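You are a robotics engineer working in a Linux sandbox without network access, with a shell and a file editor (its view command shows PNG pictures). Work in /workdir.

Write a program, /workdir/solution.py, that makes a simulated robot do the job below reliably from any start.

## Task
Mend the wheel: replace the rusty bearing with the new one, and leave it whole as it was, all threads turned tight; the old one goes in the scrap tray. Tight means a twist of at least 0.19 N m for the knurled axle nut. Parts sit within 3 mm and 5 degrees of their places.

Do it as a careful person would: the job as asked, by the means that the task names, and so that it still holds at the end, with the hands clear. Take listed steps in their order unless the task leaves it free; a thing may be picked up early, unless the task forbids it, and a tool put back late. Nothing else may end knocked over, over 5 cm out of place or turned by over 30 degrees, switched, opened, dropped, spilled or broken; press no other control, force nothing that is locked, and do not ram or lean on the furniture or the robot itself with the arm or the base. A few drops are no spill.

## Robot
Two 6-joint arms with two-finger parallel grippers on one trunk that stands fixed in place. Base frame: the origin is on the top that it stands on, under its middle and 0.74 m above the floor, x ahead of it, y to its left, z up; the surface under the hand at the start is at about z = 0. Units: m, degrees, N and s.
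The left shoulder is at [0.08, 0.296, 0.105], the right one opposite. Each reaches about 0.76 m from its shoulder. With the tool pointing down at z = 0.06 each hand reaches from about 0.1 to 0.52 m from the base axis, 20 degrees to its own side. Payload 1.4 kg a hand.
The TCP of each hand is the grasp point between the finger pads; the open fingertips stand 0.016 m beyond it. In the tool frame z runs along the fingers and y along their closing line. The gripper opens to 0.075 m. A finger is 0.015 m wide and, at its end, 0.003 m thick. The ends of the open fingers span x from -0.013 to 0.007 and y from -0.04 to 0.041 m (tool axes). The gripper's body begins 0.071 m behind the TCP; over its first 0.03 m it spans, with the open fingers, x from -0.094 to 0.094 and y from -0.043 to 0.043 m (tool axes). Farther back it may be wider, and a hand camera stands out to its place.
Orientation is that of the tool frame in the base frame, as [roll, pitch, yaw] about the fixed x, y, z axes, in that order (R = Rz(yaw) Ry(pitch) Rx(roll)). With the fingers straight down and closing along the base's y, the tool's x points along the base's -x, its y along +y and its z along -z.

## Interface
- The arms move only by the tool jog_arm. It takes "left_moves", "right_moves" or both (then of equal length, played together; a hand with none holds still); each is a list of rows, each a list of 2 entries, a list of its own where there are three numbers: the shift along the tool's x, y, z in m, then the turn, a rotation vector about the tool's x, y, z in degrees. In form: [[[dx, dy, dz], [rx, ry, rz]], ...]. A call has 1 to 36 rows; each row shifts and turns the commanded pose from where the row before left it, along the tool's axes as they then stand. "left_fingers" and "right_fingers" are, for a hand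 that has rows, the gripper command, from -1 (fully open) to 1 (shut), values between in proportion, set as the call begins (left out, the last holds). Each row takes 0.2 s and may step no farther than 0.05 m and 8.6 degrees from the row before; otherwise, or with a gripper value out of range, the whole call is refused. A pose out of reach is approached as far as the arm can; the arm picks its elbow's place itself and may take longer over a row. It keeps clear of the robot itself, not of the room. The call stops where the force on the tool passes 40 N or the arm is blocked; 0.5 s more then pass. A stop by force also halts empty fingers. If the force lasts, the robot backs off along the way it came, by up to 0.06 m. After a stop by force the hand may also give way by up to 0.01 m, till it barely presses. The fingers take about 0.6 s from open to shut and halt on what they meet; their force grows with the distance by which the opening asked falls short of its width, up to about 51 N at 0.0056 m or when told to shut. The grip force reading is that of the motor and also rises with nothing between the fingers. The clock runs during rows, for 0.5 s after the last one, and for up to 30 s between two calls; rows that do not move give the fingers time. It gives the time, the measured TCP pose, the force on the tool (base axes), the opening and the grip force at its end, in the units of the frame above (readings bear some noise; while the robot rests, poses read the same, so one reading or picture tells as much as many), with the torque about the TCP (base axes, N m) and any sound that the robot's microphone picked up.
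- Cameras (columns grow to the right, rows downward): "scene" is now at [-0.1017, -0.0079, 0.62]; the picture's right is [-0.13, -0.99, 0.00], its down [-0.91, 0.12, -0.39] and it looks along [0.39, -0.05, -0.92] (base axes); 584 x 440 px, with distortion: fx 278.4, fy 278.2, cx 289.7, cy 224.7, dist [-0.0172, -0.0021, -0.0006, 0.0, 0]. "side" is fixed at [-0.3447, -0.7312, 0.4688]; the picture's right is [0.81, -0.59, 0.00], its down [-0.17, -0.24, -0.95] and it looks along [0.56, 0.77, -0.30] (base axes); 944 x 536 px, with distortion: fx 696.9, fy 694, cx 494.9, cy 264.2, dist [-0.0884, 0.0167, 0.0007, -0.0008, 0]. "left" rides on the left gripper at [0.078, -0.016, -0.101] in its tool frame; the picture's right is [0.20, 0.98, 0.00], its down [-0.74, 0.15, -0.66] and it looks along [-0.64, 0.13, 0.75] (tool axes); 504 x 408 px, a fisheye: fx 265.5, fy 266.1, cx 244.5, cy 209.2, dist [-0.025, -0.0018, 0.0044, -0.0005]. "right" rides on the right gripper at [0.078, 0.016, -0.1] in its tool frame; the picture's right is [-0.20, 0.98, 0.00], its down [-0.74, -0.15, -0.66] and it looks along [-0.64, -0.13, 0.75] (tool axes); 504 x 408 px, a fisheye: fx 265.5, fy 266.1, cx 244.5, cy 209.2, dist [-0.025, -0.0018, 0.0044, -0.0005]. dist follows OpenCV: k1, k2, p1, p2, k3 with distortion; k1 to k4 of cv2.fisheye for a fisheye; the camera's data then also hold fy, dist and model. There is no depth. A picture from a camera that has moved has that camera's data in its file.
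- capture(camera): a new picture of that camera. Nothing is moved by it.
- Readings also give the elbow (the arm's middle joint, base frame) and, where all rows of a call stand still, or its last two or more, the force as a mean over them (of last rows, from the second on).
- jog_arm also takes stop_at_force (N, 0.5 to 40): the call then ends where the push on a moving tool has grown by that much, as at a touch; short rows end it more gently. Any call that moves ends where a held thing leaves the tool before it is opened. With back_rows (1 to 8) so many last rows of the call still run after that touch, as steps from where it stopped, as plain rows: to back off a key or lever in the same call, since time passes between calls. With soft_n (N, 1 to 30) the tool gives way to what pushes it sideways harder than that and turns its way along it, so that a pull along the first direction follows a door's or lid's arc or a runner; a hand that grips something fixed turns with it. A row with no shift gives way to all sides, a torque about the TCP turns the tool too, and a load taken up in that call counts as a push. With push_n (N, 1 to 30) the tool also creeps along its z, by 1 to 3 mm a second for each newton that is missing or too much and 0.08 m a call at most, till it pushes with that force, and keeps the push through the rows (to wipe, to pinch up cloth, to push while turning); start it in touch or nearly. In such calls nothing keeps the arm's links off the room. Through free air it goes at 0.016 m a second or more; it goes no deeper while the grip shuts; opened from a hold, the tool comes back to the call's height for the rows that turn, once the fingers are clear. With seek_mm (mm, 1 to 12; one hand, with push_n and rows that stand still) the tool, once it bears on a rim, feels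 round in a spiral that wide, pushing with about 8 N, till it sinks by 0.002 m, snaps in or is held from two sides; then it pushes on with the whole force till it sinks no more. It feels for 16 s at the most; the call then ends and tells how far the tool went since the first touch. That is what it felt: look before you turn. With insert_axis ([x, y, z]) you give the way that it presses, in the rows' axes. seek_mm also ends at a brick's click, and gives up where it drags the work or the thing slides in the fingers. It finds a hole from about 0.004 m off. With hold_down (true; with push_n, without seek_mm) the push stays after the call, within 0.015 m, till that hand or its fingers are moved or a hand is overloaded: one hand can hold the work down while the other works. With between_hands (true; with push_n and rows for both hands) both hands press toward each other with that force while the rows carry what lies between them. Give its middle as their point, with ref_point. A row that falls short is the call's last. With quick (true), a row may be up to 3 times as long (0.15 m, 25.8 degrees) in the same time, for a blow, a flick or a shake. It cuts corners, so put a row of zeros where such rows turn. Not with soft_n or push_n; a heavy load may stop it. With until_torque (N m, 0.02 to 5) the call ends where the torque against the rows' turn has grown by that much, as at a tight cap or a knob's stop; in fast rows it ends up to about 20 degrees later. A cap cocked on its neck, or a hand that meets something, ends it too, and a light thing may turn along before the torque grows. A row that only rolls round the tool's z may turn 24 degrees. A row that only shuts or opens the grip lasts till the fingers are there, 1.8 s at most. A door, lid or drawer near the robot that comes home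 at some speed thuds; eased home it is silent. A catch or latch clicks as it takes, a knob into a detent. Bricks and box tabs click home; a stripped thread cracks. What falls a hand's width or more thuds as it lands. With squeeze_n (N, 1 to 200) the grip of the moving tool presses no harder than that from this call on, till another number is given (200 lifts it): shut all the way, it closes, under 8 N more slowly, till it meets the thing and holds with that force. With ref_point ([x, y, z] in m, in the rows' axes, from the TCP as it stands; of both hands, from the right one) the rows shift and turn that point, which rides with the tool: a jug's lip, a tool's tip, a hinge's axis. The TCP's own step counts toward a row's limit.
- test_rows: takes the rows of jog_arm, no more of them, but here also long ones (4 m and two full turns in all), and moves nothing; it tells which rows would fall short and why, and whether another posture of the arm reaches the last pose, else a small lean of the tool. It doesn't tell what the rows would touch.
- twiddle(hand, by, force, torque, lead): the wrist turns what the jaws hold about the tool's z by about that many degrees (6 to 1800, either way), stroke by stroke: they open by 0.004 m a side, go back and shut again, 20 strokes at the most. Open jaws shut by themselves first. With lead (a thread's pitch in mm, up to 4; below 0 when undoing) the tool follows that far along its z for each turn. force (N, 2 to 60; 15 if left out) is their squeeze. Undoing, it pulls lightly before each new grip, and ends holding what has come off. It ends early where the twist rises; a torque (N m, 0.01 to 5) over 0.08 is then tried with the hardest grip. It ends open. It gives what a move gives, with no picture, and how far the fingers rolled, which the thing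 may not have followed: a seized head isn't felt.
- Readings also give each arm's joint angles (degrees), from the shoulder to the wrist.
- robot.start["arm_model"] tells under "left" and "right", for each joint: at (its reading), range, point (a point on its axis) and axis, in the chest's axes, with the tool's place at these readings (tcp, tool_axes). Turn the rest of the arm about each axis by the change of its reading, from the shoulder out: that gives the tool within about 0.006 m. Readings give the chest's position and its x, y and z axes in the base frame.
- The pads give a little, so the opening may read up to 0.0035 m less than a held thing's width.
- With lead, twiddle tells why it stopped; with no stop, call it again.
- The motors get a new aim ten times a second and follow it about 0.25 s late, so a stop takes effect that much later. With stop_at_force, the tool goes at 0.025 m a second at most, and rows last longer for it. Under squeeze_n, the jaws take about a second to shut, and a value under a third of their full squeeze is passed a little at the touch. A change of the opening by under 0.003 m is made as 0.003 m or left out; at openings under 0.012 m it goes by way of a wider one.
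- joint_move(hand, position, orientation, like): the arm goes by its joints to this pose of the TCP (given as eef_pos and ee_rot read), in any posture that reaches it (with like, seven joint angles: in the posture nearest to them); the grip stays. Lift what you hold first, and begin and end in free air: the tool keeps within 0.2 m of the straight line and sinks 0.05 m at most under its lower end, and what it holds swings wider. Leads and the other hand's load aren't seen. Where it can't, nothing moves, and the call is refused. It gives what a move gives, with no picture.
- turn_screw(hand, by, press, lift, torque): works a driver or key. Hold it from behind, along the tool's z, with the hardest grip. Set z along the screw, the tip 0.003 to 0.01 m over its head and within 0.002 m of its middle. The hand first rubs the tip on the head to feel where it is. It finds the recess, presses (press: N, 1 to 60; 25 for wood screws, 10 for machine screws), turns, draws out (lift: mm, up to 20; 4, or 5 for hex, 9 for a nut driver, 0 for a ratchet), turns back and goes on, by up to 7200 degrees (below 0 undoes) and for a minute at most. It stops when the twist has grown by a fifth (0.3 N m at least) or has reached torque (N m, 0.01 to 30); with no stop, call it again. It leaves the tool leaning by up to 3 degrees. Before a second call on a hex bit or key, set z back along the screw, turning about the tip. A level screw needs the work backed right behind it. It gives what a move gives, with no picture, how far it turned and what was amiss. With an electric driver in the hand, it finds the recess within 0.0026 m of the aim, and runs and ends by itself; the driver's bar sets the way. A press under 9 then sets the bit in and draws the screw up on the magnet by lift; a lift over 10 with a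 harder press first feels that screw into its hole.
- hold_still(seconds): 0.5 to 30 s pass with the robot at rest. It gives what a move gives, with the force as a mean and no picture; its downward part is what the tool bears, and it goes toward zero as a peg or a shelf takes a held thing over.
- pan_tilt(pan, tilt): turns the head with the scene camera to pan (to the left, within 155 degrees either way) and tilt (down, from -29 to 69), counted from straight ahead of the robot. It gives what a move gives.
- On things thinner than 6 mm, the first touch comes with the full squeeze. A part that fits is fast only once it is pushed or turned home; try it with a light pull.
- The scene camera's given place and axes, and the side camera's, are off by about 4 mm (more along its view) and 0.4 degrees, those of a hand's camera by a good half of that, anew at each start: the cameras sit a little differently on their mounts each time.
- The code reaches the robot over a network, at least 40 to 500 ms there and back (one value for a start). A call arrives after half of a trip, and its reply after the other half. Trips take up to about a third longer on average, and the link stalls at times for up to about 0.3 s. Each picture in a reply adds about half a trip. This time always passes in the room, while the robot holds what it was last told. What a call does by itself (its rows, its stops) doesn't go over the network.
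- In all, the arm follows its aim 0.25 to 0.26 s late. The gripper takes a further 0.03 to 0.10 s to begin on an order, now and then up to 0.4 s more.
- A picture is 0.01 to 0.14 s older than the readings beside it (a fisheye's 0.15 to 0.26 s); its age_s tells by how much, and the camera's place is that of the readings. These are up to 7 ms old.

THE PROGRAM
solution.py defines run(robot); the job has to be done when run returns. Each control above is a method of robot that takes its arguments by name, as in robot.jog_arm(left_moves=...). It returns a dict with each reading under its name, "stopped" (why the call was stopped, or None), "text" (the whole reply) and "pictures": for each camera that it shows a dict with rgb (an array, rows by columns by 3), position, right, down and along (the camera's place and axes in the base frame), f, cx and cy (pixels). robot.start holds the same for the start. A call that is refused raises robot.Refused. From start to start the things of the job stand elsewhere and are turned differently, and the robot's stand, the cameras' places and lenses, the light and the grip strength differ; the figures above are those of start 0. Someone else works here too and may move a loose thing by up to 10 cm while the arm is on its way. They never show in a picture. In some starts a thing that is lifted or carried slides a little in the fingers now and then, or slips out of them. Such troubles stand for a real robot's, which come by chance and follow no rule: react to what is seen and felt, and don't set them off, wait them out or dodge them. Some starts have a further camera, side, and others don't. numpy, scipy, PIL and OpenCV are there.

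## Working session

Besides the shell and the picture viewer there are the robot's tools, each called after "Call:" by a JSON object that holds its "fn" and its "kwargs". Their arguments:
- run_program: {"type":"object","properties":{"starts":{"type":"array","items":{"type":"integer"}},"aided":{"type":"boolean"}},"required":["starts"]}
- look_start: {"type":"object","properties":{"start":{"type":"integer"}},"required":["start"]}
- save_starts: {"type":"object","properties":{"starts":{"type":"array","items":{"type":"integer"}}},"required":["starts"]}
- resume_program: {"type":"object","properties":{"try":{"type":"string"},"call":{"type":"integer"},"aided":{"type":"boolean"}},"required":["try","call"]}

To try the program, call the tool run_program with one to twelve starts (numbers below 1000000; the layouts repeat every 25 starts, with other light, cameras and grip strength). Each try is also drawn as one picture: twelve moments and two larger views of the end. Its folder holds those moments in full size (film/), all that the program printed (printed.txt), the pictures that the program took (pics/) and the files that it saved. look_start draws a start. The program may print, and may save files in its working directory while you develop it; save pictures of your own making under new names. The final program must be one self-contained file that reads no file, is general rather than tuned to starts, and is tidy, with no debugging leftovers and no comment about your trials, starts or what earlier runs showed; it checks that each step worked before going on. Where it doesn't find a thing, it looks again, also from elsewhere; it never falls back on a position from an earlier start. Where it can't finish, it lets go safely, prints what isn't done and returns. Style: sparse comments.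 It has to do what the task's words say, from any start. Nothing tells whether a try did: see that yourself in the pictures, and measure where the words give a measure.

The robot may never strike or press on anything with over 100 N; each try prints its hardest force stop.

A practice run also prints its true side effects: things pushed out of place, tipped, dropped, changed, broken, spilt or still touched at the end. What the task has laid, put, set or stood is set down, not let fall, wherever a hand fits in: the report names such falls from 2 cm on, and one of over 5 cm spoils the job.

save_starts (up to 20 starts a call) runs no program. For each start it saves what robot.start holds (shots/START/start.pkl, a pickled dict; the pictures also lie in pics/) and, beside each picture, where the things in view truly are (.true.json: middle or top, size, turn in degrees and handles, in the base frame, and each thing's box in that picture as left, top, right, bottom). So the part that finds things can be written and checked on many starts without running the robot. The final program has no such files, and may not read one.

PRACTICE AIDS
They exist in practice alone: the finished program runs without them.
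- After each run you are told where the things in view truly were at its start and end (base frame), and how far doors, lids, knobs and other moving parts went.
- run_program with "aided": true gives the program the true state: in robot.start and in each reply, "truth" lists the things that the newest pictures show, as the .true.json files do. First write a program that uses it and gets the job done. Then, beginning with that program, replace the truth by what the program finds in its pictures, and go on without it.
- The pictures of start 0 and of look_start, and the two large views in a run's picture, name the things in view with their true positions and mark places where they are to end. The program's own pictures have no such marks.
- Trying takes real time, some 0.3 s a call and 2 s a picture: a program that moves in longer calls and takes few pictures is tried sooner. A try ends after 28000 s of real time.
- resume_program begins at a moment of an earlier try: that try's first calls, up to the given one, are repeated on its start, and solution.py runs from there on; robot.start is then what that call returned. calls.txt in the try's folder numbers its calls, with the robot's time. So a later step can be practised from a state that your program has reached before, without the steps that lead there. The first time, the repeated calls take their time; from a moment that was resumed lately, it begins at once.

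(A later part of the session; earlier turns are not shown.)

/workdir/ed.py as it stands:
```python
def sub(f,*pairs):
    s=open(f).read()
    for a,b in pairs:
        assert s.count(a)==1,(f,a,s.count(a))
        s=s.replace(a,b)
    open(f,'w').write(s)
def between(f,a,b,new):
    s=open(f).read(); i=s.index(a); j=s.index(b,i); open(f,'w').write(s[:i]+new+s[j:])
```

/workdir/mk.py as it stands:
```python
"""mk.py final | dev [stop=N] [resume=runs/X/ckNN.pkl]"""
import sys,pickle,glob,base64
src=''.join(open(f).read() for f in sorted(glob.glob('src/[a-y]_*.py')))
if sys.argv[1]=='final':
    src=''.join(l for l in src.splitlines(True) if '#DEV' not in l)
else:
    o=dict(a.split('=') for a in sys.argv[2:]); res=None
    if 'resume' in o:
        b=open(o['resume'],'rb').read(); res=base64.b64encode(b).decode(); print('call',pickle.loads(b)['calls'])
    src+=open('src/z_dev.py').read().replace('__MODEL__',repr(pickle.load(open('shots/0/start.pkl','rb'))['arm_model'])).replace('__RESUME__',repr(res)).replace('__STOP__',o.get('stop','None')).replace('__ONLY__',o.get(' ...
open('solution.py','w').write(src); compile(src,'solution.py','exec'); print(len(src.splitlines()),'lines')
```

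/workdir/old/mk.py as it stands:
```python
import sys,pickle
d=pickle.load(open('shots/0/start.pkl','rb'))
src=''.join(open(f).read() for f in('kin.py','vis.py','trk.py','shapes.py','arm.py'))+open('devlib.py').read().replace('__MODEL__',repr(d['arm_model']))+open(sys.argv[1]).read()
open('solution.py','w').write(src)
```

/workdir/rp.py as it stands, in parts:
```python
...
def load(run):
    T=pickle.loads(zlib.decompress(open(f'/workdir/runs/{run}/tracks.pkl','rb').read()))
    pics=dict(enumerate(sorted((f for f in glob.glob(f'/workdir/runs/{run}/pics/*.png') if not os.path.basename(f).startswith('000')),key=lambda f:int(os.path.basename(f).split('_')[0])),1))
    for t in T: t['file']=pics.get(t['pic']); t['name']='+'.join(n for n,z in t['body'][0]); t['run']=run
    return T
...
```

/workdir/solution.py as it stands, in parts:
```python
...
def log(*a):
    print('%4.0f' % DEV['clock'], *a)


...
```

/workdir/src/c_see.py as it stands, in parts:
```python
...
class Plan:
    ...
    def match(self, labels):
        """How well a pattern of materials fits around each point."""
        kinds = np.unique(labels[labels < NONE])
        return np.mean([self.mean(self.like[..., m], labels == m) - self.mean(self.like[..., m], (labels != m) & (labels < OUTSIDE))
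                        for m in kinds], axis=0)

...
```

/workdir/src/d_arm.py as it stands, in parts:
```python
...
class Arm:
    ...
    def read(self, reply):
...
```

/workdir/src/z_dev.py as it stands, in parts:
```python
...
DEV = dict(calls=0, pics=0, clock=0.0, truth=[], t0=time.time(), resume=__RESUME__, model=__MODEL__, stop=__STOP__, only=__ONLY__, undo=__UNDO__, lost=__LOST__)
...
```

```bash
cd /workdir; cat src/z_dev.py; ls runs/067_start30; cat sm.sh; tail -40 runs/067_start30/log.txt; cat runs/067_start30/printed.txt | tail
```

```text
import pickle, time, base64
np.set_printoptions(precision=1, suppress=True, linewidth=220)
DEV = dict(calls=0, pics=0, clock=0.0, truth=[], t0=time.time(), resume=__RESUME__, model=__MODEL__, stop=__STOP__, only=__ONLY__, undo=__UNDO__, lost=__LOST__)
TRACKS, DRIVES = [], []
NAMES = {'rusty bearing': 'rusty', 'new bearing': 'bearing', 'outer bearing': 'bearing', 'wheel': 'sack truck wheel', 'collar': 'spacer', 'nut': 'knurled', 'cap': 'hub cap'}
PARTS = {p.name: p for p in (RUSTY, SPARE, WHEEL, OUTER, COLLAR, NUT, CAP)}
SHAPES = {id(p.shape): p.name for p in PARTS.values()}
SHAPES.update({id(AXLE): 'axle', id(STAND): 'stand'})


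def log(*a):
    print('%4.0f' % DEV['clock'], *a)


def log_fit(tag, q, seen, known):
    log('  fit', tag, 'q=%.2f' % q, (seen.centre - known.centre) * 1000, np.degrees((seen.axis - known.axis)[:2]), 'pic', DEV['pics'])


def note(arm, reply):
    extra = [l for l in reply['text'].split('\n') if not l.startswith(('left_', 'right_', 'chest', 'head', 'clock')) and 'allow a turn' not in l and 'stops so far' not in l and l.strip()]
    if extra: log('  !!', *extra, 'gap %.1f' % (arm.gap * 1000))
    if arm.part and abs(arm.gap - DEV.get('gap', 0)) > 0.0005 and DEV.get('part') is arm.part: log('  gap change %.1f -> %.1f' % (DEV['gap'] * 1000, arm.gap * 1000), reply[arm.name + '_grasp_force'])
    DEV['gap'], DEV['part'] = arm.gap, arm.part


def true_place(arm, part):
    if not DEV['truth']: return ''
    arm.robot.capture(camera=arm.name)
    T = [t for t in DEV['truth'] if t['name'].startswith(NAMES[part.name]) and 'centre' in t]
    if not T: return 'TRUE ?'
    t = min(T, key=lambda t: norm(np.array(t['centre']) - arm.pose[0]))
    return 'TRUE %s t%s y%.0f' % (((np.array(t['centre']) - part.shape.height / 2 * UP) * 1000).round().astype(int), t['tilt'], t['yaw'])


def pack(b):
    return [(SHAPES[id(s)], z) for s, z in b.shapes], b.foot.copy(), b.axis.copy()


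def trace(view, body, others, reaches, loose, lean):
    if TRACKS and TRACKS[-1]['pic'] == DEV['pics'] and lean in (20, 8): return TRACKS.pop()
    return dict(pic=DEV['pics'], eye=view.eye, R=view.R, hidden=np.packbits(view.hidden), gain=DEV.get('gain'), body=pack(body), others=[pack(o) for o in others], args=(reaches, loose, lean), truth=DEV['truth'])


class Spy:
    def __init__(self, robot):
        self.robot, self.Refused = robot, robot.Refused
        self.start = dict(robot.start)
        self.start.setdefault('arm_model', DEV['model'])

    def __getattr__(self, name):
        def call(**k):
            r = getattr(self.robot, name)(**k)
            DEV['calls'] += 1; DEV['pics'] += len(r.get('pictures') or {}); DEV['clock'] = r.get('clock', DEV['clock'])
            if name == 'test_rows': DEV['rows'] = '%d rows ' % len([*k.values()][0]) + r['text'].split(' (')[-1][:75]
            if r.get('pictures') and 'truth' in r: DEV['truth'] = r['truth']
            if name == 'capture' and k['camera'] in ('left', 'right'): DEV['gain'] = getattr(DEV['job'], k['camera']).gain
            return r
        return call


def dump():
    import zlib
    pickle.dump(DRIVES, open('drives.pkl', 'wb'))
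    open('tracks.pkl', 'wb').write(zlib.compress(pickle.dumps(TRACKS)))


_go = Job.go


def go(job, arm, goal, **options):
    if not (arm.part and DEV.get('armed')): return _go(job, arm, goal, **options)
    DEV['armed'], part = False, arm.part
    rng = np.random.default_rng(int(DEV['clock'] * 1000))
    path = job.route(arm, goal)
    n = int(rng.integers(2, len(path)))
    arm.drive(path[:n])
    arm.part = None; arm.fingers(0.075); arm.fingers(0.075); arm.part = part
    arm.robot.capture(camera='scene')
    T = [t for t in DEV['truth'] if t['name'].startswith(NAMES[part.name]) and 'centre' in t]
    log('DROP', part.name, 'from', arm.held.foot * 1000, 'to', [((np.array(t['centre']) * 1000).round(), t['tilt']) for t in T], 'axle', job.axle[1].round(2), 'pic', DEV['pics'])
    raise Slipped('test drop')


Job.go = go


def skip_step(job, i, name):
    DEV['job'] = job
    keys = ('offset', 'spread', 'site', 'sites', 'friction', 'gain', 'camera_shift', 'aim', 'lead', 'learnt_at')
    if DEV['resume']:
        s = pickle.loads(base64.b64decode(DEV['resume']))
        if i < s['step']: return True
        DEV['resume'] = None; DEV['calls'] = s['calls']
        for arm in (job.left, job.right): arm.__dict__.update(s[arm.name])
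        job.__dict__.update(s['job']); job.stack = [PARTS[n] for n in s['stack']]; job.place = {PARTS[n]: f for n, f in s['place'].items()}
        if DEV['lost']:
            name, *near = DEV['lost'].split(','); part = [p for n, p in PARTS.items() if n.startswith(name)][0]; job.forget(part)
            def search(arm, part, _):
                del job.search; job.search(arm, part, np.array([*map(float, near), 0]) / 1000)
            job.search = search
        for n, (centre, bare) in s['floor'].items(): job.floor[n] = centre + level_grid(0.35, 0.004), bare / 1000
    if DEV['only'] and i > 0:
        if i == 1:
            job.done = lambda *a: False
            job.put_on = lambda arm, part: (job.over_axle(arm), job.check_hold(arm), log('HOLDING', true_place(arm, part)), setattr(job, 'done', lambda *a: True))
            job.shift(job.right, SPARE, job.put_on)
        return True
    DEV['armed'] = i in DEV['undo']
    if DEV['stop'] is not None and i >= DEV['stop']: return True
    s = dict(step=i, calls=DEV['calls'], stack=[p.name for p in job.stack], place={p.name: f for p, f in job.place.items()},
             job={k: v for k, v in job.__dict__.items() if k not in ('robot', 'left', 'right', 'stack', 'place', 'floor', 'fallen', 'search')},
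             floor={n: (f[0].mean((0, 1)), np.uint8(np.minimum(f[1] * 1000, 255))) for n, f in job.floor.items()})
    for arm in (job.left, job.right): s[arm.name] = {k: arm.__dict__[k] for k in keys}
    pickle.dump(s, open('ck%02d.pkl' % i, 'wb')); dump()
    log('=== step', i, name, 'call', DEV['calls'], 'real %.0f' % (time.time() - DEV['t0']))
    return False


_run = run


def run(robot):
    import sys, io, traceback
    out, sys.stdout = sys.stdout, io.StringIO()
    try:
        _run(Spy(robot))
    except Exception:
        print(traceback.format_exc())
    finally:
        text, sys.stdout = sys.stdout.getvalue(), out
        dump(); open('log.txt', 'w').write(text)
        print('\n'.join(l[:100] for l in text.splitlines() if not l[:4].strip().isdigit())[-400:])
calls.txt
ck00.pkl
drives.pkl
film
film.png
log.txt
pics
printed.txt
solution.py
tracks.pkl
r=$1; shift
for s in "$@"; do echo "== $s"; grep -v "  try\|route\|  fit \|camera\|postures\|  tray\|survey\|settle\|  lie\|turned\|pull\|feed\|tighten\|approach\|set down\|gap change\|=== step [06789] \|=== step 1[03]" runs/${r}_start$s/log.txt | cut -c1-${W:-130} | head -${N:-60}; done
  50   try tilt -25 yaw 90 aside -8 room 13 passing 31 grade 0 28 rows row 17: the arm would meet the robot's body; short by 0.005 m and 0.0 degre
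  50   try tilt -19 yaw 110 aside 8 room 14 passing 40 grade 0 31 rows row 21: the arm would meet the robot's body; short by 0.006 m and 0.0 degre
  50   try tilt -31 yaw 110 aside -8 room 14 passing 22 grade 0 30 rows row 19: the arm would meet the robot's body; short by 0.012 m and 0.0 degre
  50   try tilt -19 yaw 90 aside -8 room 13 passing 30 grade 0 28 rows row 18: the arm would meet the robot's body; short by 0.009 m and 0.0 degre
  50   try tilt -31 yaw 110 aside 8 room 12 passing 38 grade 0 29 rows row 18: the arm would meet the robot's body; short by 0.011 m and 0.0 degre
  50   try tilt -19 yaw 80 aside -8 room 10 passing 36 grade 0 27 rows row 20: the arm would meet the robot's body; short by 0.012 m and 0.0 degre
  50   try tilt -31 yaw 130 aside 8 room 10 passing 10 grade 0 31 rows row 14: the arm would meet the robot's body; short by 0.004 m and 5.0 degre
  50   try tilt -5 yaw 120 aside 0 room 24 passing 17 grade 0 35 rows row 24: the arm would meet the robot's body; short by 0.007 m and 0.0 degre
  50   try tilt -5 yaw 110 aside 0 room 20 passing 29 grade 0 34 rows row 26: the arm would meet the robot's body; short by 0.013 m and 0.0 degre
  50   try tilt -5 yaw 100 aside 0 room 15 passing 39 grade 0 32 rows row 24: the arm would meet the robot's body; short by 0.012 m and 0.0 degre
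  50   try tilt 5 yaw 120 aside 0 room 22 passing 18 grade 0 36 rows row 29: the arm would meet the robot's body; short by 0.008 m and 0.0 degre
  50   try tilt -5 yaw -40 aside 0 room 10 passing 43 grade 11 
  50   chose tilt -5 yaw -40 aside 0 room 10 passing 43 grade 11
  63   fit new bearing q=0.93 [-5.5 -1.8  1.1] [0.2 0.5] pic 11
  66   fit new bearing q=0.78 [ 0.5 -0.2  0.3] [0.9 0.9] pic 12
  68   settle [-1.1 -0.4  0.4] [-0.1  0.4 -0.2]
  68   settle [-1.1 -0.4  0.4] [-0.1  0.4 -0.2]
  69   grip new bearing gap 40.9 54.8 TRUE [ 161 -195    0] t0 y-138
  72   fit hold q=0.55 [-0.4 -0.2 -0.3] [2.1 1.3] pic 14
  72 route right [ 404.9 -207.2   79.3] vias 0 room 15
  72 route right [ 404.9 -207.2   79.3] vias 1 room 38
  78   gap change 40.9 -> 40.3 52.2
  78   fit hold q=0.59 [ 0.3 -0.4  0.2] [-0.3  0.5] pic 15
  84   set down [ 407.4 -204.9   -2.9] depth 0.009 TRUE [ 405 -207    0] t1 y-124
  89   fit new bearing q=0.94 [-0.7 -1.3 -2.6] [0.2 0.3] pic 17
  89 route right [ 246.  -251.4  215.1] vias 0 room 41
  93   approach [ 407.1 -205.9    0. ] [ 0.9  0.1 -0.5 -0.2  1.9  1.1]
  93   try tilt -25 yaw -90 aside 0 room 45 passing 52 grade 13 
  93   chose tilt -25 yaw -90 aside 0 room 45 passing 52 grade 13
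  99   fit new bearing q=0.91 [ 0.  -2.2 -2. ] [ 0.1 -0.2] pic 18
 102   fit new bearing q=0.90 [0.4 0.4 0.2] [-0.2  0.1] pic 19
 104   settle [-0.3  1.3  0.8] [0.  0.1 0. ]
 104   settle [-0.3  1.3  0.8] [0.  0.1 0. ]
 106   grip new bearing gap 40.3 54.8 TRUE [ 405 -207    0] t0 y-124
 109   fit hold q=0.82 [2.6 0.1 0.6] [-0.2  0.3] pic 21
 109 route right [168.3  49.5 179.1] vias 0 room -42
 109 route right [168.3  49.5 179.1] vias 1 room 7
 118   fit hold q=0.87 [-0.3  0.1  2.6] [-0.3 -0.5] pic 22
 118 HOLDING TRUE [167  47 153] t2 y-94
The wheel is mended.
The wheel is mended.
```

```bash
cd /workdir; grep -v "  try\|route" runs/066_start30/log.txt | cut -c1-170 | head -90; echo; sed -n 105,125p runs/066_start30/calls.txt | cut -c1-150; tail -5 runs/066_start30/printed.txt; ls runs/066_start30; grep -n "only=\|resume=" solution.py | cut -c1-200
```

```text
   0 === step 0 finding the parts call 0 real 0
  16   tray 0.77 [ 266. -216.    0.] 90
  16 survey [166.  52.   0.] (array([ 0.3, -0.2,  0. ]), 90) (array([0.3, 0.1, 0. ]), -4) [ 0.2 -0.2  0. ]
  16 postures {'left': 13, 'right': -25} 85
  23 right camera [ 2.8  0.7 -2. ] res 0.24
  23   fit axle q=1.00 [-8.  -4.6 -1.5] [2.6 0.2] pic 5
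  25   fit axle q=0.98 [ 2.2 -1.   0.4] [-0.1 -0.3] pic 6
  37 left camera [ 0.8  0.7 -4.1] res 0.13
  37   fit axle q=0.80 [-2.  15.8 -5.2] [ 4.  -2.7] pic 8
  40   fit axle q=0.81 [-0.1  0.4 -0.4] [ 0.4 -0.1] pic 9
  46 postures {'left': 15, 'right': -25} 75
  50   approach [ 168. -192.    0.] [ 0.8  0.8 -0.8  0.3  2.   0.4]
  50   chose tilt -5 yaw -40 aside 0 room 10 passing 43 grade 11
  63   fit new bearing q=0.92 [-5.6 -1.9  1.1] [0.4 0.5] pic 11
  66   fit new bearing q=0.91 [  1.2 -84.5  -0.1] [0.2 0.6] pic 12
  71   approach [ 164.  -277.4    0. ] [ 0.8  0.6 -0.6 -0.1  1.9  0.7]
  71   chose tilt -25 yaw -30 aside 0 room 4 passing 31 grade 9
  76   fit new bearing q=0.99 [-2.3 -2.5 -1. ] [0.1 0.3] pic 13
  78   fit new bearing q=0.95 [ 0.3 -0.6  0.2] [0.1 0.3] pic 14
  80   settle [-6.   3.4 14.8] [ 2.3  2.  -0.3]
  82   settle [-12.6   3.9  15.5] [2.  3.3 0. ]
  86   grip new bearing gap 0.0 39.2 TRUE [ 161 -277    0] t0 y-146
  93   approach [ 161.9 -280.1    0. ] [ 0.8  0.6 -0.7  0.1  1.8  0.6]
  93   chose tilt -25 yaw -30 aside 0 room 4 passing 29 grade 9
  98   fit new bearing q=0.96 [-0.3  0.2 -0.5] [-0.2  0.4] pic 16
 100   fit new bearing q=0.93 [-0.1 -0.   0. ] [ 0.1 -0.1] pic 17
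 103   settle [-10.9   7.8  19.5] [ 3.6  3.3 -0.7]
 105   settle [-11.7   8.6  19.5] [ 3.6  3.6 -0.8]
 108   grip new bearing gap 0.0 42.3 TRUE [ 157 -279    0] t0 y-153
 115   approach [ 161.5 -279.8    0. ] [ 0.8  0.6 -0.7  0.1  1.8  0.5]
 115   chose tilt -25 yaw -30 aside 0 room 4 passing 29 grade 9
 120   fit new bearing q=0.96 [-4.3 -2.  -0.1] [-0.2  0.2] pic 19
 123   fit new bearing q=0.96 [ 0.3 -0.3 -0.1] [0.  0.2] pic 20
 125   settle [-19.9  16.2  27.6] [ 5.1  6.8 -2. ]
 127   settle [-20.8  16.   27.4] [ 5.1  7.2 -2.5]
 131   grip new bearing gap 0.0 38.7 TRUE [ 121 -305    0] t0 y-152
 138   approach [ 157.4 -282.     0. ] [ 0.8  0.6 -0.7  0.1  1.8  0.5]
 138   chose tilt -25 yaw -30 aside -8 room 4 passing 26 grade 9
 145   fit new bearing q=0.95 [-36.1 -25.6   0.7] [0.1 0.6] pic 22
 148   approach [ 122.3 -307.4    0. ] [ 0.8  0.6 -0.7 -0.   1.6  0.2]
new bearing: the right hand cannot get to the new bearing
 160   approach [ 122.3 -307.4    0. ] [ 3.4 -0.6  0.5 -2.   2.8 -0.2]
new bearing: the left hand cannot get to the new bearing
 177   fit axle q=0.77 [-1.1 -1.3 -0.2] [-0.  0.] pic 23
 177   fit base q=1.00 [-0.   0.  -0.1] [-0.  -0.1] pic 24
 177   on axle cap q=0.89 [ -0.1   0.2 133.9] seat 135.0 lean 0.2
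 180   fit axle q=0.73 [0.5 0.5 0.1] [-0.2 -0. ] pic 25
 182   settle [-0.3  0.1 -0.4] [-0.1  0.2  0.3]
 184   grip cap gap 28.7 54.5 TRUE [165  50 135] t0 y-90
 186   !! heard: pop gap 28.7
 186   fit hold q=0.94 [-0.9  0.3  2. ] [0.3 0.3] pic 27
 193   fit hold q=0.67 [-1.4 -0.   1.5] [0.  0.5] pic 28
 200   set down [385.8 453.5  -2.4] depth 0.009 TRUE [368 464   1] t2 y2
 204   fit cap q=0.96 [-3.   1.8 -1.6] [-0.   0.1] pic 30
 208   approach [383.5 455.7   0. ] [ 3.4 -0.8  0.4 -2.   2.8 -0.2]
 208   chose tilt 15 yaw 0 aside 0 room 29 passing 15 grade 13
 212   fit cap q=0.94 [ 0.5 -0.  -0.3] [-0.2  0.5] pic 31
 214   fit cap q=0.94 [ 0.4 -0.7 -0.1] [-0.2  0.1] pic 32
 217   settle [-0.4 -0.3  1.8] [-0.  -0.  -0.1]
 219   grip cap gap 29.0 55.2 TRUE [367 465   0] t0 y2
 222   fit hold q=0.72 [-1.   0.1  0.4] [-1.3 -0.5] pic 34
 224   fit hold q=0.72 [ 0.1 -0.3  0. ] [-0.6 -0.7] pic 35
 230   set down [386.6 452.6  -0.6] depth 0.009 TRUE [369 462   0] t1 y2
 235   fit cap q=1.00 [-3.   2.   0.9] [-0.2 -0. ] pic 37
 239   approach [383.1 454.4   0. ] [ 3.4 -0.8  0.4 -1.9  2.9 -0.3]
 239   chose tilt 15 yaw 0 aside 0 room 28 passing 13 grade 13
 243   fit cap q=0.93 [ 1.   0.2 -1. ] [-0.   0.3] pic 38
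 246   fit cap q=0.96 [ 0.1 -0.9 -0. ] [ 0.2 -0. ] pic 39
 248   settle [0.4 0.1 0.3] [ 0. -0.  0.]
 250   grip cap gap 28.7 55.0 TRUE [368 465   0] t2 y2
 253   fit hold q=0.66 [-1.1 -0.1  0.2] [-1.1 -0.2] pic 41
 255   fit hold q=0.70 [-0.4  0.5  0.4] [-1.   0.1] pic 42
 262   set down [387.1 452.7  -0.6] depth 0.009 TRUE [369 462   0] t2 y1
 266   fit cap q=1.00 [-3.1  2.4  0.9] [ 0.  -0.4] pic 44
 270   approach [383.6 454.8   0. ] [ 3.4 -0.8  0.4 -2.   2.9 -0.3]
 270   chose tilt 15 yaw 0 aside 0 room 29 passing 14 grade 13
 275   fit cap q=0.92 [ 0.9 -0.9 -0.7] [-0.2  0.3] pic 45
 277   fit cap q=0.95 [ 0.7 -2.  -0.4] [ 0.8 -0.1] pic 46
 280   settle [-0.9  0.3  0.5] [ 0.1 -0.1 -0.1]
 281   grip cap gap 29.0 55.0 TRUE [368 464   0] t0 y1
 284   fit hold q=0.65 [-1.2 -0.   0.2] [-1.  -0.5] pic 48
 286   fit hold q=0.65 [-0.5 -0.1 -0.1] [-1.  -0.5] pic 49
 290   set down [385.  452.1   0.1] depth 0.004 TRUE [366 462   0] t1 y1
 295   fit cap q=1.00 [-2.5  2.7  0.5] [-0.  -0.1] pic 51
Traceback (most recent call last):
  File "solution.py", line 1608, in shift
    self.take(arm, part, put == self.put_on and arm is owner)
    ~~~~~~~~~^^^^^^^^^^^^^^^^^^^^^^^^^^^^^^^^^^^^^^^^^^^^^^^^
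  File "solution.py", line 1339, in take
    (self.take_off if part in self.stack else self.pick_up)(arm, part)

105 60.0 s test_rows
106 60.1 s test_rows
107 60.2 s test_rows
108 60.3 s test_rows
109 60.5 s test_rows
110 60.6 s test_rows
111 60.7 s test_rows
112 63.3 s jog_arm
113 63.4 s capture
114 63.6 s test_rows
115 65.6 s jog_arm
116 65.7 s capture
117 67.9 s jog_arm
118 68.0 s test_rows
119 70.6 s jog_arm
120 72.6 s test_rows
121 75.6 s jog_arm
122 75.7 s capture
123 75.9 s test_rows
124 77.9 s jog_arm
125 78.0 s capture
    ~~~~~~~~~~^^^^^^^^^^^^^^^^^^^^^^^^^^^^^
  File "solution.py", line 1635, in shift
    raise Trouble(f'the {part.name} could not be put in its place')
<run_path>.Trouble: the cap could not be put in its place

calls.txt
ck00.pkl
drives.pkl
film
film.png
log.txt
pics
printed.txt
solution.py
tracks.pkl
1699:DEV = dict(calls=0, pics=0, clock=0.0, truth=[], t0=time.time(), resume=None, model={'left': {'at': [11.04, 3.44, 0.0, 99.78, 76.67, 89.45, 11.0], 'range': [[-148.0, 173.0], [-88.0, 118.0], [0.0,
```

```bash
cd /workdir; diff runs/067_start30/solution.py solution.py | cut -c1-200; python3 mk.py dev only=1
```

```text
1602c1602
<         for _ in range(4):
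---
>         for _ in range(10):
1828 lines
```

Call:
{"fn": "resume_program", "kwargs": {"try": "runs/066_start30", "call": 117, "aided": true}}

```text
start 30: the program ran to its end; ended at 68 s after 0 calls; force stops 0; side effects: none; picture: runs/068_start30/film.png
truly, at the start (base frame, m): bearing middle [0.161, -0.194, 0.008], turned -138.0 degrees; sack truck wheel middle [0.165, 0.05, 0.071], turned -90.0 degrees; bearing middle [0.165, 0.05, 0.1], turned -90.0 degrees; spacer collar middle [0.165, 0.05, 0.113], turned -90.0 degrees; knurled axle nut middle [0.165, 0.05, 0.127], turned -90.0 degrees; hub cap middle [0.165, 0.05, 0.144], turned -90.0 degrees; scrap tray inside top [0.26, -0.22, 0.004], turned -90.0 degrees; leaflet middle [0.39, 0.139, 0.133], turned -95.0 degrees; scrap tray middle [0.26, -0.22, 0.018], turned -90.0 degrees; deadbolt middle [0.665, -0.01, 0.01], turned -11.0 degrees
truly, at the end (base frame, m): bearing middle [0.161, -0.277, 0.008], turned -146.0 degrees; sack truck wheel middle [0.165, 0.05, 0.071], turned -90.0 degrees; bearing middle [0.165, 0.05, 0.1], turned -90.0 degrees; spacer collar middle [0.165, 0.05, 0.113], turned -90.0 degrees; knurled axle nut middle [0.165, 0.05, 0.127], turned -90.0 degrees; hub cap middle [0.165, 0.05, 0.144], turned -90.0 degrees; scrap tray inside top [0.26, -0.22, 0.004], turned -90.0 degrees; scrap tray middle [0.26, -0.22, 0.018], turned -90.0 degrees; bolt keep middle [0.315, 0.75, 0.012], turned -86.0 degrees; leaflet middle [0.39, 0.139, 0.133], turned -95.0 degrees
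*arguments):
           ~~~~~~~~~~~^^^^^^^^^^^^^^^^^^^^
  File "solution.py", line 1656, in manages
    action(*arguments, **options)
    ~~~~~~^^^^^^^^^^^^^^^^^^^^^^^
  File "solution.py", line 1543, in prepare
    views[arm] = [arm.hand_view(self.robot.start['pictures'][arm.name])] if arm.gap > 0.074 else []
                                ~~~~~~~~~~~~~~~~~~~~~~~~~~~~^^^^^^^^^^
KeyError: 'left'
```

```bash
cd /workdir; python3 - <<'E'
from ed import sub
sub('src/z_dev.py',("        self.start.setdefault('arm_model', DEV['model'])\n","        self.start.setdefault('arm_model', DEV['model'])\n        if not DEV['resume'] and 'left' not in self.start.get('pictures', {}):\n            self.start['pictures'] = {n: robot.capture(camera=n)['pictures'][n] for n in ('left', 'right')}\n"))
E
python3 mk.py dev only=1; sed -i '1602s/range(10)/range(4)/' solution.py; sed -n 1600,1604p solution.py
```

```text
1830 lines
        arm, near, beyond = owner, (self.axle + owner.base) / 2, 0
        must_feel = put == self.put_on and part in (NUT, CAP)
        for _ in range(4):
            try:
                arm.anchor()
```

Call:
{"fn": "resume_program", "kwargs": {"try": "runs/066_start30", "call": 119, "aided": true}}

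```text
start 30: the program ran to its end; ended at 84 s after 12 calls; force stops 0; side effects: none; picture: runs/069_start30/film.png
truly, at the start (base frame, m): bearing middle [0.161, -0.194, 0.008], turned -138.0 degrees; sack truck wheel middle [0.165, 0.05, 0.071], turned -90.0 degrees; bearing middle [0.165, 0.05, 0.1], turned -90.0 degrees; spacer collar middle [0.165, 0.05, 0.113], turned -90.0 degrees; knurled axle nut middle [0.165, 0.05, 0.127], turned -90.0 degrees; hub cap middle [0.165, 0.05, 0.144], turned -90.0 degrees; scrap tray inside top [0.26, -0.22, 0.004], turned -90.0 degrees; leaflet middle [0.39, 0.139, 0.133], turned -95.0 degrees; scrap tray middle [0.26, -0.22, 0.018], turned -90.0 degrees; deadbolt middle [0.665, -0.01, 0.01], turned -11.0 degrees
truly, at the end (base frame, m): bearing middle [0.161, -0.277, 0.008], turned -146.0 degrees; sack truck wheel middle [0.165, 0.05, 0.071], turned -90.0 degrees; bearing middle [0.165, 0.05, 0.1], turned -90.0 degrees; spacer collar middle [0.165, 0.05, 0.113], turned -90.0 degrees; knurled axle nut middle [0.165, 0.05, 0.127], turned -90.0 degrees; hub cap middle [0.165, 0.05, 0.144], turned -90.0 degrees; scrap tray inside top [0.26, -0.22, 0.004], turned -90.0 degrees; scrap tray middle [0.26, -0.22, 0.018], turned -90.0 degrees; bolt keep middle [0.315, 0.75, 0.012], turned -86.0 degrees; leaflet middle [0.39, 0.139, 0.133], turned -95.0 degrees
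the right arm cannot reach that far
Not done: finding the parts, taking off the cap, taking off the nut, taking off the collar, taking o
```

```bash
cd /workdir; python3 - <<'E'
from ed import sub
sub('src/z_dev.py',("            self.start['pictures'] = {n:","            robot.jog_arm(right_moves=[[[0, 0, -0.02], [0, 0, 0]]] * 4, right_fingers=-1)\n            self.start.update(robot.joint_move(hand='right', position=[0.33, -0.3, 0.2], orientation=[180, 0, 180]))\n            self.start['pictures'] = {n:"))
E
python3 mk.py dev only=1; sed -i '1602s/range(10)/range(4)/' solution.py
```

```text
1832 lines
```

Call:
{"fn": "resume_program", "kwargs": {"try": "runs/066_start30", "call": 119, "aided": true}}

```text
start 30: the program ran to its end; ended at 72 s after 2 calls; force stops 0; side effects: none; picture: runs/070_start30/film.png
truly, at the start (base frame, m): bearing middle [0.161, -0.194, 0.008], turned -138.0 degrees; sack truck wheel middle [0.165, 0.05, 0.071], turned -90.0 degrees; bearing middle [0.165, 0.05, 0.1], turned -90.0 degrees; spacer collar middle [0.165, 0.05, 0.113], turned -90.0 degrees; knurled axle nut middle [0.165, 0.05, 0.127], turned -90.0 degrees; hub cap middle [0.165, 0.05, 0.144], turned -90.0 degrees; scrap tray inside top [0.26, -0.22, 0.004], turned -90.0 degrees; leaflet middle [0.39, 0.139, 0.133], turned -95.0 degrees; scrap tray middle [0.26, -0.22, 0.018], turned -90.0 degrees; deadbolt middle [0.665, -0.01, 0.01], turned -11.0 degrees
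truly, at the end (base frame, m): bearing middle [0.161, -0.277, 0.008], turned -146.0 degrees; sack truck wheel middle [0.165, 0.05, 0.071], turned -90.0 degrees; bearing middle [0.165, 0.05, 0.1], turned -90.0 degrees; spacer collar middle [0.165, 0.05, 0.113], turned -90.0 degrees; knurled axle nut middle [0.165, 0.05, 0.127], turned -90.0 degrees; hub cap middle [0.165, 0.05, 0.144], turned -90.0 degrees; scrap tray inside top [0.26, -0.22, 0.004], turned -90.0 degrees; scrap tray middle [0.26, -0.22, 0.018], turned -90.0 degrees; bolt keep middle [0.315, 0.75, 0.012], turned -86.0 degrees; leaflet middle [0.39, 0.139, 0.133], turned -95.0 degrees
nd='right', position=[0.33, -0.3, 0.2], orientation=[180, 0
                      ~~~~~~~~~~~~~~~~^^^^^^^^^^^^^^^^^^^^^^^^^^^^^^^^^^^^^^^^^^^^^^^^^^^^^^^^^^^^^^
           ~~~~~~~~~~~~^^
Refused: it found no way there; nothing moved
```

```bash
cd /workdir; python3 - <<'E'
from ed import sub
sub('src/z_dev.py',("            robot.jog_arm(right_moves=[[[0, 0, -0.02], [0, 0, 0]]] * 4, right_fingers=-1)\n            self.start.update(robot.joint_move(hand='right', position=[0.33, -0.3, 0.2], orientation=[180, 0, 180]))\n","            self.start.update(robot.jog_arm(right_moves=[[[-0.015, 0, 0.015], [0, 0, 0]]] * 4, right_fingers=-1, left_moves=[[[-0.015, 0, 0.015], [0, 0, 0]]] * 4))\n"))
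E
python3 mk.py dev only=1; sed -i '1602s/range(10)/range(4)/' solution.py
```

```text
1831 lines
```

Call:
{"fn": "resume_program", "kwargs": {"try": "runs/066_start30", "call": 119, "aided": true}}

```text
start 30: the program ran to its end; ended at 356 s after 241 calls; force stops 0; side effects: none; picture: runs/071_start30/film.png
truly, at the start (base frame, m): bearing middle [0.161, -0.194, 0.008], turned -138.0 degrees; sack truck wheel middle [0.165, 0.05, 0.071], turned -90.0 degrees; bearing middle [0.165, 0.05, 0.1], turned -90.0 degrees; spacer collar middle [0.165, 0.05, 0.113], turned -90.0 degrees; knurled axle nut middle [0.165, 0.05, 0.127], turned -90.0 degrees; hub cap middle [0.165, 0.05, 0.144], turned -90.0 degrees; scrap tray inside top [0.26, -0.22, 0.004], turned -90.0 degrees; leaflet middle [0.39, 0.139, 0.133], turned -95.0 degrees; scrap tray middle [0.26, -0.22, 0.018], turned -90.0 degrees; deadbolt middle [0.665, -0.01, 0.01], turned -11.0 degrees
truly, at the end (base frame, m): bearing middle [0.161, -0.277, 0.008], turned -146.0 degrees; sack truck wheel middle [0.165, 0.05, 0.071], turned -90.0 degrees; bearing middle [0.165, 0.05, 0.1], turned -90.0 degrees; spacer collar middle [0.165, 0.05, 0.113], turned -90.0 degrees; knurled axle nut middle [0.165, 0.05, 0.127], turned -90.0 degrees; hub cap middle [0.368, 0.462, 0.009], turned 2.0 degrees; scrap tray inside top [0.248, -0.204, 0.004], turned -94.0 degrees; scrap tray middle [0.248, -0.204, 0.018], turned -94.0 degrees; bolt keep middle [0.315, 0.75, 0.012], turned -86.0 degrees; leaflet middle [0.39, 0.139, 0.133], turned -95.0 degrees; way bar (green end pushed in: it drives in; red: o middle [0.514, 0.813, 0.108], slid to 0.005 (shut -0.005, open 0.005); door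 key middle [0.429, 0.835, 0.042], turned -90.0 degrees; electric cross screwdriver shaft middle [0.52, 0.813, 0.055], turned to -0.0 degrees (shut 0.0, open 360.0); electric cross screwdriver middle [0.519, 0.813, 0.159], turned -90.0 degrees; tool block middle [0.52, 0.855, 0.035], turned -90.0 degrees; square spindle middle [0.425, 0.88, 0.033], turned -90.0 degrees
truly, parts that move: way bar (green end pushed in: it drives in; red: o slides from -5 (shut) to 5 (open) mm: 5 at the start, 5 to 5 on the way, 5 at the end; electric cross screwdriver shaft turns from 0 (shut) to 360 (open) degrees: -0 at the start, -0 to -0 on the way, -0 at the end
^^^^^^^^^^^
  File "solution.py", line 1635, in shift
    self.uncover(part)
    ~~~~~~~~~~~~^^^^^^
  File "solution.py", line 1644, in uncover
    self.shift(self.left, other, self.park)
    ~~~~~~~~~~^^^^^^^^^^^^^^^^^^^^^^^^^^^^^
  File "solution.py", line 1638, in shift
    raise Trouble(f'the {part.name} could not be put in its place')
<run_path>.Trouble: the cap could not be put in its place
```

```bash
cd /workdir; grep -v "route" runs/071_start30/log.txt | cut -c1-150 | head -90
```

```text
   0 === step 0 finding the parts call 0 real 8
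  89   tray 0.77 [ 266. -216.    0.] 90
  89 survey [166.  52.   0.] (array([ 0.3, -0.2,  0. ]), 90) (array([0.3, 0.1, 0. ]), -4) [ 0.2 -0.3  0. ]
  89 postures {'left': 13, 'right': -25} 85
  96 right camera [ 2.9  1.  -1.9] res 0.11
  96   fit axle q=0.98 [-7.9 -4.3 -1.6] [2.6 0.3] pic 5
  98   fit axle q=0.97 [ 1.8 -1.4  0.9] [-0.  -0.3] pic 6
 110 left camera [ 1.   0.7 -4.4] res 0.03
 110   fit axle q=0.81 [-1.9 15.6 -5.6] [ 4.  -2.6] pic 8
 113   fit axle q=0.80 [-0.4  0.5 -0.3] [ 0.3 -0.1] pic 9
 120 postures {'left': 15, 'right': -25} 75
 123   approach [ 168. -274.    0.] [ 0.8  0.8 -0.8  0.2  2.   0.4]
 123   try tilt -25 yaw -20 aside 0 room 6 passing 43 grade 9 
 123   chose tilt -25 yaw -20 aside 0 room 6 passing 43 grade 9
 128   fit new bearing q=0.90 [-6.6 -6.6 -0.1] [-0.   0.2] pic 11
 130   approach [ 161.4 -280.5    0. ] [ 0.8  0.8 -0.8  0.2  2.   0.4]
 130   try tilt -25 yaw -80 aside 0 room 6 passing 1 grade 0 8 rows every row is in reach
 130   try tilt -25 yaw -80 aside 0 room 6 passing 1 grade 0 
 130   try tilt -31 yaw -80 aside 0 room 8 passing 5 grade 0 26 rows row 10: the arm would meet the robot's body; short by 0.003 m and 2.0 degre
 130   try tilt -25 yaw -30 aside 0 room 4 passing 28 grade 9 
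 130   chose tilt -25 yaw -30 aside 0 room 4 passing 28 grade 9
 135   fit new bearing q=0.92 [-0.5 -0.3  0. ] [-0.   0.2] pic 12
 137   fit new bearing q=0.86 [ 0.4 -0.3  0. ] [0.4 0.3] pic 13
 140   settle [-5.7  5.1 14.9] [ 2.5  1.6 -0.4]
 140   settle [-5.7  5.1 14.9] [ 2.5  1.6 -0.4]
 146   approach [ 161.6 -281.     0. ] [ 0.8  0.8 -0.8  0.2  1.9  0.4]
 146   try tilt -25 yaw -80 aside 0 room 6 passing 1 grade 0 8 rows every row is in reach
 146   try tilt -25 yaw -80 aside 0 room 6 passing 1 grade 0 
 146   try tilt -31 yaw -80 aside 0 room 9 passing 5 grade 0 26 rows row 11: the arm would meet the robot's body; short by 0.005 m and 2.0 degre
 146   try tilt -35 yaw -80 aside 0 room 9 passing 6 grade 0 26 rows row 11: the arm would meet the robot's body; short by 0.004 m and 1.0 degre
 146   try tilt -25 yaw 80 aside 0 room 2 passing 1 grade 0 
 146   try tilt -25 yaw 80 aside 0 room 2 passing 1 grade 0 
 146   try tilt -19 yaw 80 aside 0 room 2 passing -3 grade 0 
 146   try tilt -19 yaw -80 aside 0 room 2 passing -3 grade 0 
 146   try tilt -15 yaw 60 aside 0 room 2 passing 12 grade 0 24 rows row 8: the arm would meet the robot's body; short by 0.005 m and 1.0 degree
 146   try tilt -35 yaw 90 aside 0 room 3 passing -3 grade 0 
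 146   try tilt -35 yaw -90 aside 0 room 3 passing -3 grade 0 
 146   try tilt -25 yaw 10 aside 8 room 4 passing 40 grade 0 23 rows row 13: the arm would meet the robot's body; short by 0.006 m and 0.0 degre
 146   try tilt -25 yaw -30 aside 0 room 4 passing 28 grade 7 
 146   chose tilt -25 yaw -30 aside 0 room 4 passing 28 grade 7
 151   fit new bearing q=0.92 [-0.2  0.2 -0.1] [0.1 0.2] pic 14
 154   fit new bearing q=0.92 [0.4 0.7 0.4] [0.1 0.3] pic 15
 156   settle [-10.4   5.9  17.1] [ 2.2  3.2 -0.7]
 156   settle [-10.4   5.9  17.1] [ 2.2  3.2 -0.7]
 162   approach [ 162. -280.    0.] [ 0.8  0.9 -0.8  0.1  1.9  0.3]
 162   try tilt -25 yaw -80 aside 0 room 7 passing 1 grade 0 8 rows every row is in reach
 162   try tilt -25 yaw -80 aside 0 room 7 passing 1 grade 0 
 162   try tilt -31 yaw -80 aside 0 room 8 passing 5 grade 0 26 rows row 11: the arm would meet the robot's body; short by 0.004 m and 1.0 degre
 162   try tilt -25 yaw 80 aside 0 room 3 passing 1 grade 0 
 162   try tilt -25 yaw 80 aside 0 room 3 passing 1 grade 0 
 162   try tilt -35 yaw -80 aside 0 room 8 passing 7 grade 0 26 rows row 11: the arm would meet the robot's body; short by 0.003 m and 1.0 degre
 162   try tilt -19 yaw -80 aside 0 room 3 passing -3 grade 0 
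 162   try tilt -19 yaw 80 aside 0 room 3 passing -3 grade 0 
 162   try tilt -15 yaw 60 aside 0 room 2 passing 12 grade 0 24 rows row 8: the arm would meet the robot's body; short by 0.004 m and 1.0 degree
 162   try tilt -35 yaw 90 aside 0 room 4 passing -2 grade 0 
 162   try tilt -35 yaw -90 aside 0 room 4 passing -2 grade 0 
 162   try tilt -25 yaw 10 aside 8 room 4 passing 40 grade 0 23 rows row 13: the arm would meet the robot's body; short by 0.005 m and 0.0 degre
 162   try tilt -5 yaw 60 aside 0 room 4 passing 3 grade 0 25 rows row 9: the arm would meet the robot's body; short by 0.009 m and 2.0 degree
 162   try tilt -25 yaw -30 aside 0 room 4 passing 29 grade 5 
 162   chose tilt -25 yaw -30 aside 0 room 4 passing 29 grade 5
 168   fit new bearing q=0.89 [-0.6 -0.6 -0.2] [0.1 0.3] pic 16
 170   fit new bearing q=0.93 [ 0.3 -0.4 -0.3] [0.2 0.1] pic 17
 172   settle [-6.2  3.1 18.3] [ 1.7  2.3 -0.8]
 172   settle [-6.2  3.1 18.3] [ 1.7  2.3 -0.8]
 178   approach [ 161.8 -280.9    0. ] [ 0.8  0.8 -0.9  0.2  1.9  0.3]
 178   try tilt -25 yaw -80 aside 0 room 6 passing 1 grade 0 8 rows every row is in reach
 178   try tilt -25 yaw -80 aside 0 room 6 passing 1 grade 0 
 178   try tilt -31 yaw -80 aside 0 room 9 passing 5 grade 0 26 rows row 11: the arm would meet the robot's body; short by 0.005 m and 2.0 degre
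 178   try tilt -35 yaw -80 aside 0 room 9 passing 7 grade 0 26 rows row 11: the arm would meet the robot's body; short by 0.004 m and 1.0 degre
 178   try tilt -25 yaw 80 aside 0 room 2 passing 1 grade 0 
 178   try tilt -25 yaw 80 aside 0 room 2 passing 1 grade 0 
 178   try tilt -19 yaw -80 aside 0 room 3 passing -3 grade 0 
 178   try tilt -19 yaw 80 aside 0 room 2 passing -3 grade 0 
 178   try tilt -15 yaw 60 aside 0 room 2 passing 12 grade 0 24 rows row 8: the arm would meet the robot's body; short by 0.004 m and 1.0 degree
 178   try tilt -35 yaw 90 aside 0 room 3 passing -3 grade 0 
 178   try tilt -35 yaw -90 aside 0 room 3 passing -3 grade 0 
 178   try tilt -25 yaw 10 aside 8 room 4 passing 40 grade 0 23 rows row 13: the arm would meet the robot's body; short by 0.005 m and 0.0 degre
 178   try tilt -5 yaw 60 aside 0 room 4 passing 3 grade 0 25 rows row 9: the arm would meet the robot's body; short by 0.009 m and 2.0 degree
 178   try tilt -25 yaw -30 aside 0 room 4 passing 29 grade 3 
 178   chose tilt -25 yaw -30 aside 0 room 4 passing 29 grade 3
 184   fit new bearing q=0.90 [-0.3  0.6  0.3] [0.3 0.3] pic 18
 186   fit new bearing q=0.91 [0.9 0.1 0.2] [0.1 0.1] pic 19
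 188   settle [-8.5  4.1 18.6] [ 1.5  2.9 -0.1]
 188   settle [-8.5  4.1 18.6] [ 1.5  2.9 -0.1]
 194   approach [ 162.5 -280.1    0. ] [ 0.8  0.8 -0.8  0.1  1.8  0.2]
 194   try tilt -25 yaw -80 aside 0 room 7 passing 2 grade 0 8 rows every row is in reach
 194   try tilt -25 yaw -80 aside 0 room 7 passing 2 grade 0 
 194   try tilt -31 yaw -80 aside 0 room 7 passing 6 grade 0 26 rows row 11: the arm would meet the robot's body; short by 0.004 m and 1.0 degre
 194   try tilt -35 yaw -80 aside 0 room 8 passing 7 grade 0 26 rows row 11: the arm would meet the robot's body; short by 0.003 m and 1.0 degre
 194   try tilt -19 yaw -80 aside 0 room 3 passing -2 grade 0 
```

View /workdir/runs/071_start30/film.png

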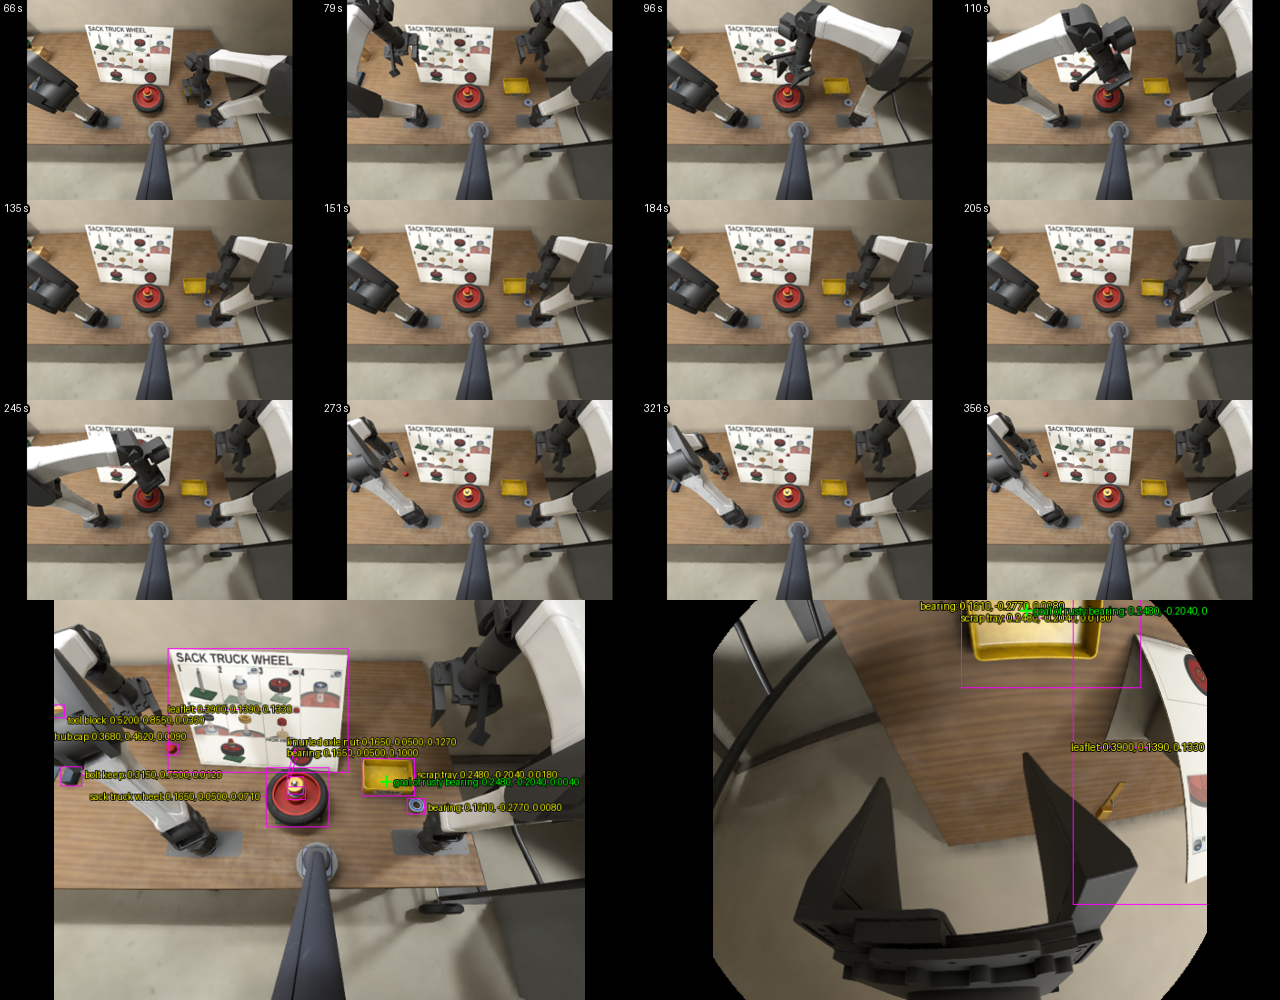

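```bash
cd /workdir; python3 - <<'E'
import glob,re,numpy as np
seen={}
for f in sorted(glob.glob('runs/0*/log.txt')):
    run,start=re.match(r'runs/(\d+)_start(\d+)',f).groups()
    t=open(f).read()
    if 'DROP' in t: t=t[:t.index('DROP')]
    for m in re.finditer(r'fit (new bearing|cap|nut|collar|outer bearing|wheel) q=(\S+) \[\s*(\S+)\s+(\S+)\s+(\S+)\s*\]',t):
        q=float(m.group(2)); d=np.array([float(m.group(3)),float(m.group(4))])
        if q>0.6 and np.hypot(*d)>25:
            seen.setdefault(int(start),[]).append((run,m.group(1),d.round().tolist())); break
    else: seen.setdefault(int(start),[]).append((run,None))
for s in sorted(seen):
    print(s,len(seen[s]),[x for x in seen[s] if x[1]][:4])
E
python3 - <<'E'
import json,glob
for s in range(25):
    out=[]
    for f in glob.glob(f'/workdir/shots/{s}/**/*scene.true.json',recursive=True):
        T=json.load(open(f)); T=T if isinstance(T,list) else T.get('things',T)
        for t in T:
            if t['name'].startswith(('bearing','scrap tray','sack')) and 'centre' in t and (t['centre'][2]<0.03 or t['name'].startswith('sack')): out.append((t['name'][:5],[round(x*1000) for x in t['centre'][:2]]))
    print(s,out)
E
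```

```text
0 1 []
1 5 []
2 1 [('033', 'nut', [-24.0, -63.0])]
3 8 []
4 1 []
5 11 []
6 1 []
7 2 []
8 1 []
10 2 [('022', 'new bearing', [62.0, -22.0])]
11 1 [('027', 'outer bearing', [55.0, 66.0])]
12 1 []
13 8 []
14 1 []
15 1 []
16 3 []
17 6 [('027', 'collar', [51.0, 49.0]), ('031', 'new bearing', [-11.0, -96.0])]
18 23 []
19 1 []
20 1 []
21 1 []
23 3 []
27 1 []
29 2 [('031', 'nut', [78.0, 30.0])]
30 7 [('066', 'new bearing', [1.0, -84.0])]
31 1 []
34 1 [('027', 'new bearing', [-49.0, -56.0])]
35 1 [('031', 'outer bearing', [-56.0, 72.0])]
37 1 []
43 11 []
44 2 [('027', 'new bearing', [26.0, 33.0])]
46 1 []
47 1 []
48 1 []
49 1 []
55 1 []
101 1 []
102 1 []
104 1 [('053', 'cap', [-23.0, -86.0])]
106 1 []
108 1 []
109 1 []
111 1 [('053', 'new bearing', [-91.0, -35.0])]
112 1 []
114 1 []
115 1 []
120 1 []
121 1 []
126 1 []
128 1 []
130 1 []
132 3 [('054', 'wheel', [-73.0, -18.0])]
135 2 []
138 4 []
141 1 []
144 2 []
150 2 []
152 2 []
153 1 []
156 4 []
159 2 []
161 2 []
163 1 []
193 1 []
0 [('beari', [41, -127]), ('sack ', [165, 50]), ('scrap', [260, -220])]
1 [('beari', [114, -97]), ('sack ', [165, 50]), ('scrap', [260, -220])]
2 [('beari', [111, -98]), ('sack ', [165, 50]), ('scrap', [260, -220])]
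3 [('beari', [121, -193]), ('sack ', [165, 0]), ('scrap', [260, -270])]
4 [('beari', [198, -62]), ('sack ', [165, 50]), ('scrap', [260, -220])]
5 [('beari', [161, -194]), ('sack ', [165, 50]), ('scrap', [260, -220])]
6 [('beari', [245, -38]), ('sack ', [165, 50]), ('scrap', [260, -220])]
7 [('beari', [90, -31]), ('sack ', [165, 100]), ('scrap', [260, -170])]
8 [('beari', [158, -128]), ('sack ', [165, 50]), ('scrap', [260, -220])]
9 [('beari', [169, -70]), ('sack ', [165, 50]), ('scrap', [260, -220])]
10 [('beari', [34, -109]), ('sack ', [165, 50]), ('scrap', [260, -220])]
11 [('beari', [249, -55]), ('sack ', [165, 50]), ('scrap', [260, -220])]
12 [('beari', [274, -50]), ('sack ', [165, 100]), ('scrap', [260, -170])]
13 [('beari', [28, -146]), ('sack ', [165, -50]), ('scrap', [260, -320])]
14 [('beari', [110, -102]), ('sack ', [165, 50]), ('scrap', [260, -220])]
15 [('beari', [133, -99]), ('sack ', [165, 50]), ('scrap', [260, -220])]
16 [('beari', [18, -125]), ('sack ', [165, 50]), ('scrap', [190, -98])]
17 [('beari', [-3, -113]), ('sack ', [165, -50]), ('scrap', [260, -320])]
18 [('beari', [4, -213]), ('sack ', [165, 0]), ('scrap', [260, -270])]
19 [('beari', [116, -18]), ('sack ', [165, 100]), ('scrap', [260, -170])]
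20 [('beari', [142, -122]), ('sack ', [165, 50]), ('scrap', [260, -220])]
21 [('beari', [182, -126]), ('sack ', [165, 0]), ('scrap', [260, -270])]
22 [('beari', [130, -129]), ('sack ', [165, 100]), ('scrap', [260, -170])]
23 [('beari', [65, -111]), ('sack ', [165, 50]), ('scrap', [260, -220])]
24 [('beari', [133, -77]), ('sack ', [165, 50]), ('scrap', [260, -220])]
```

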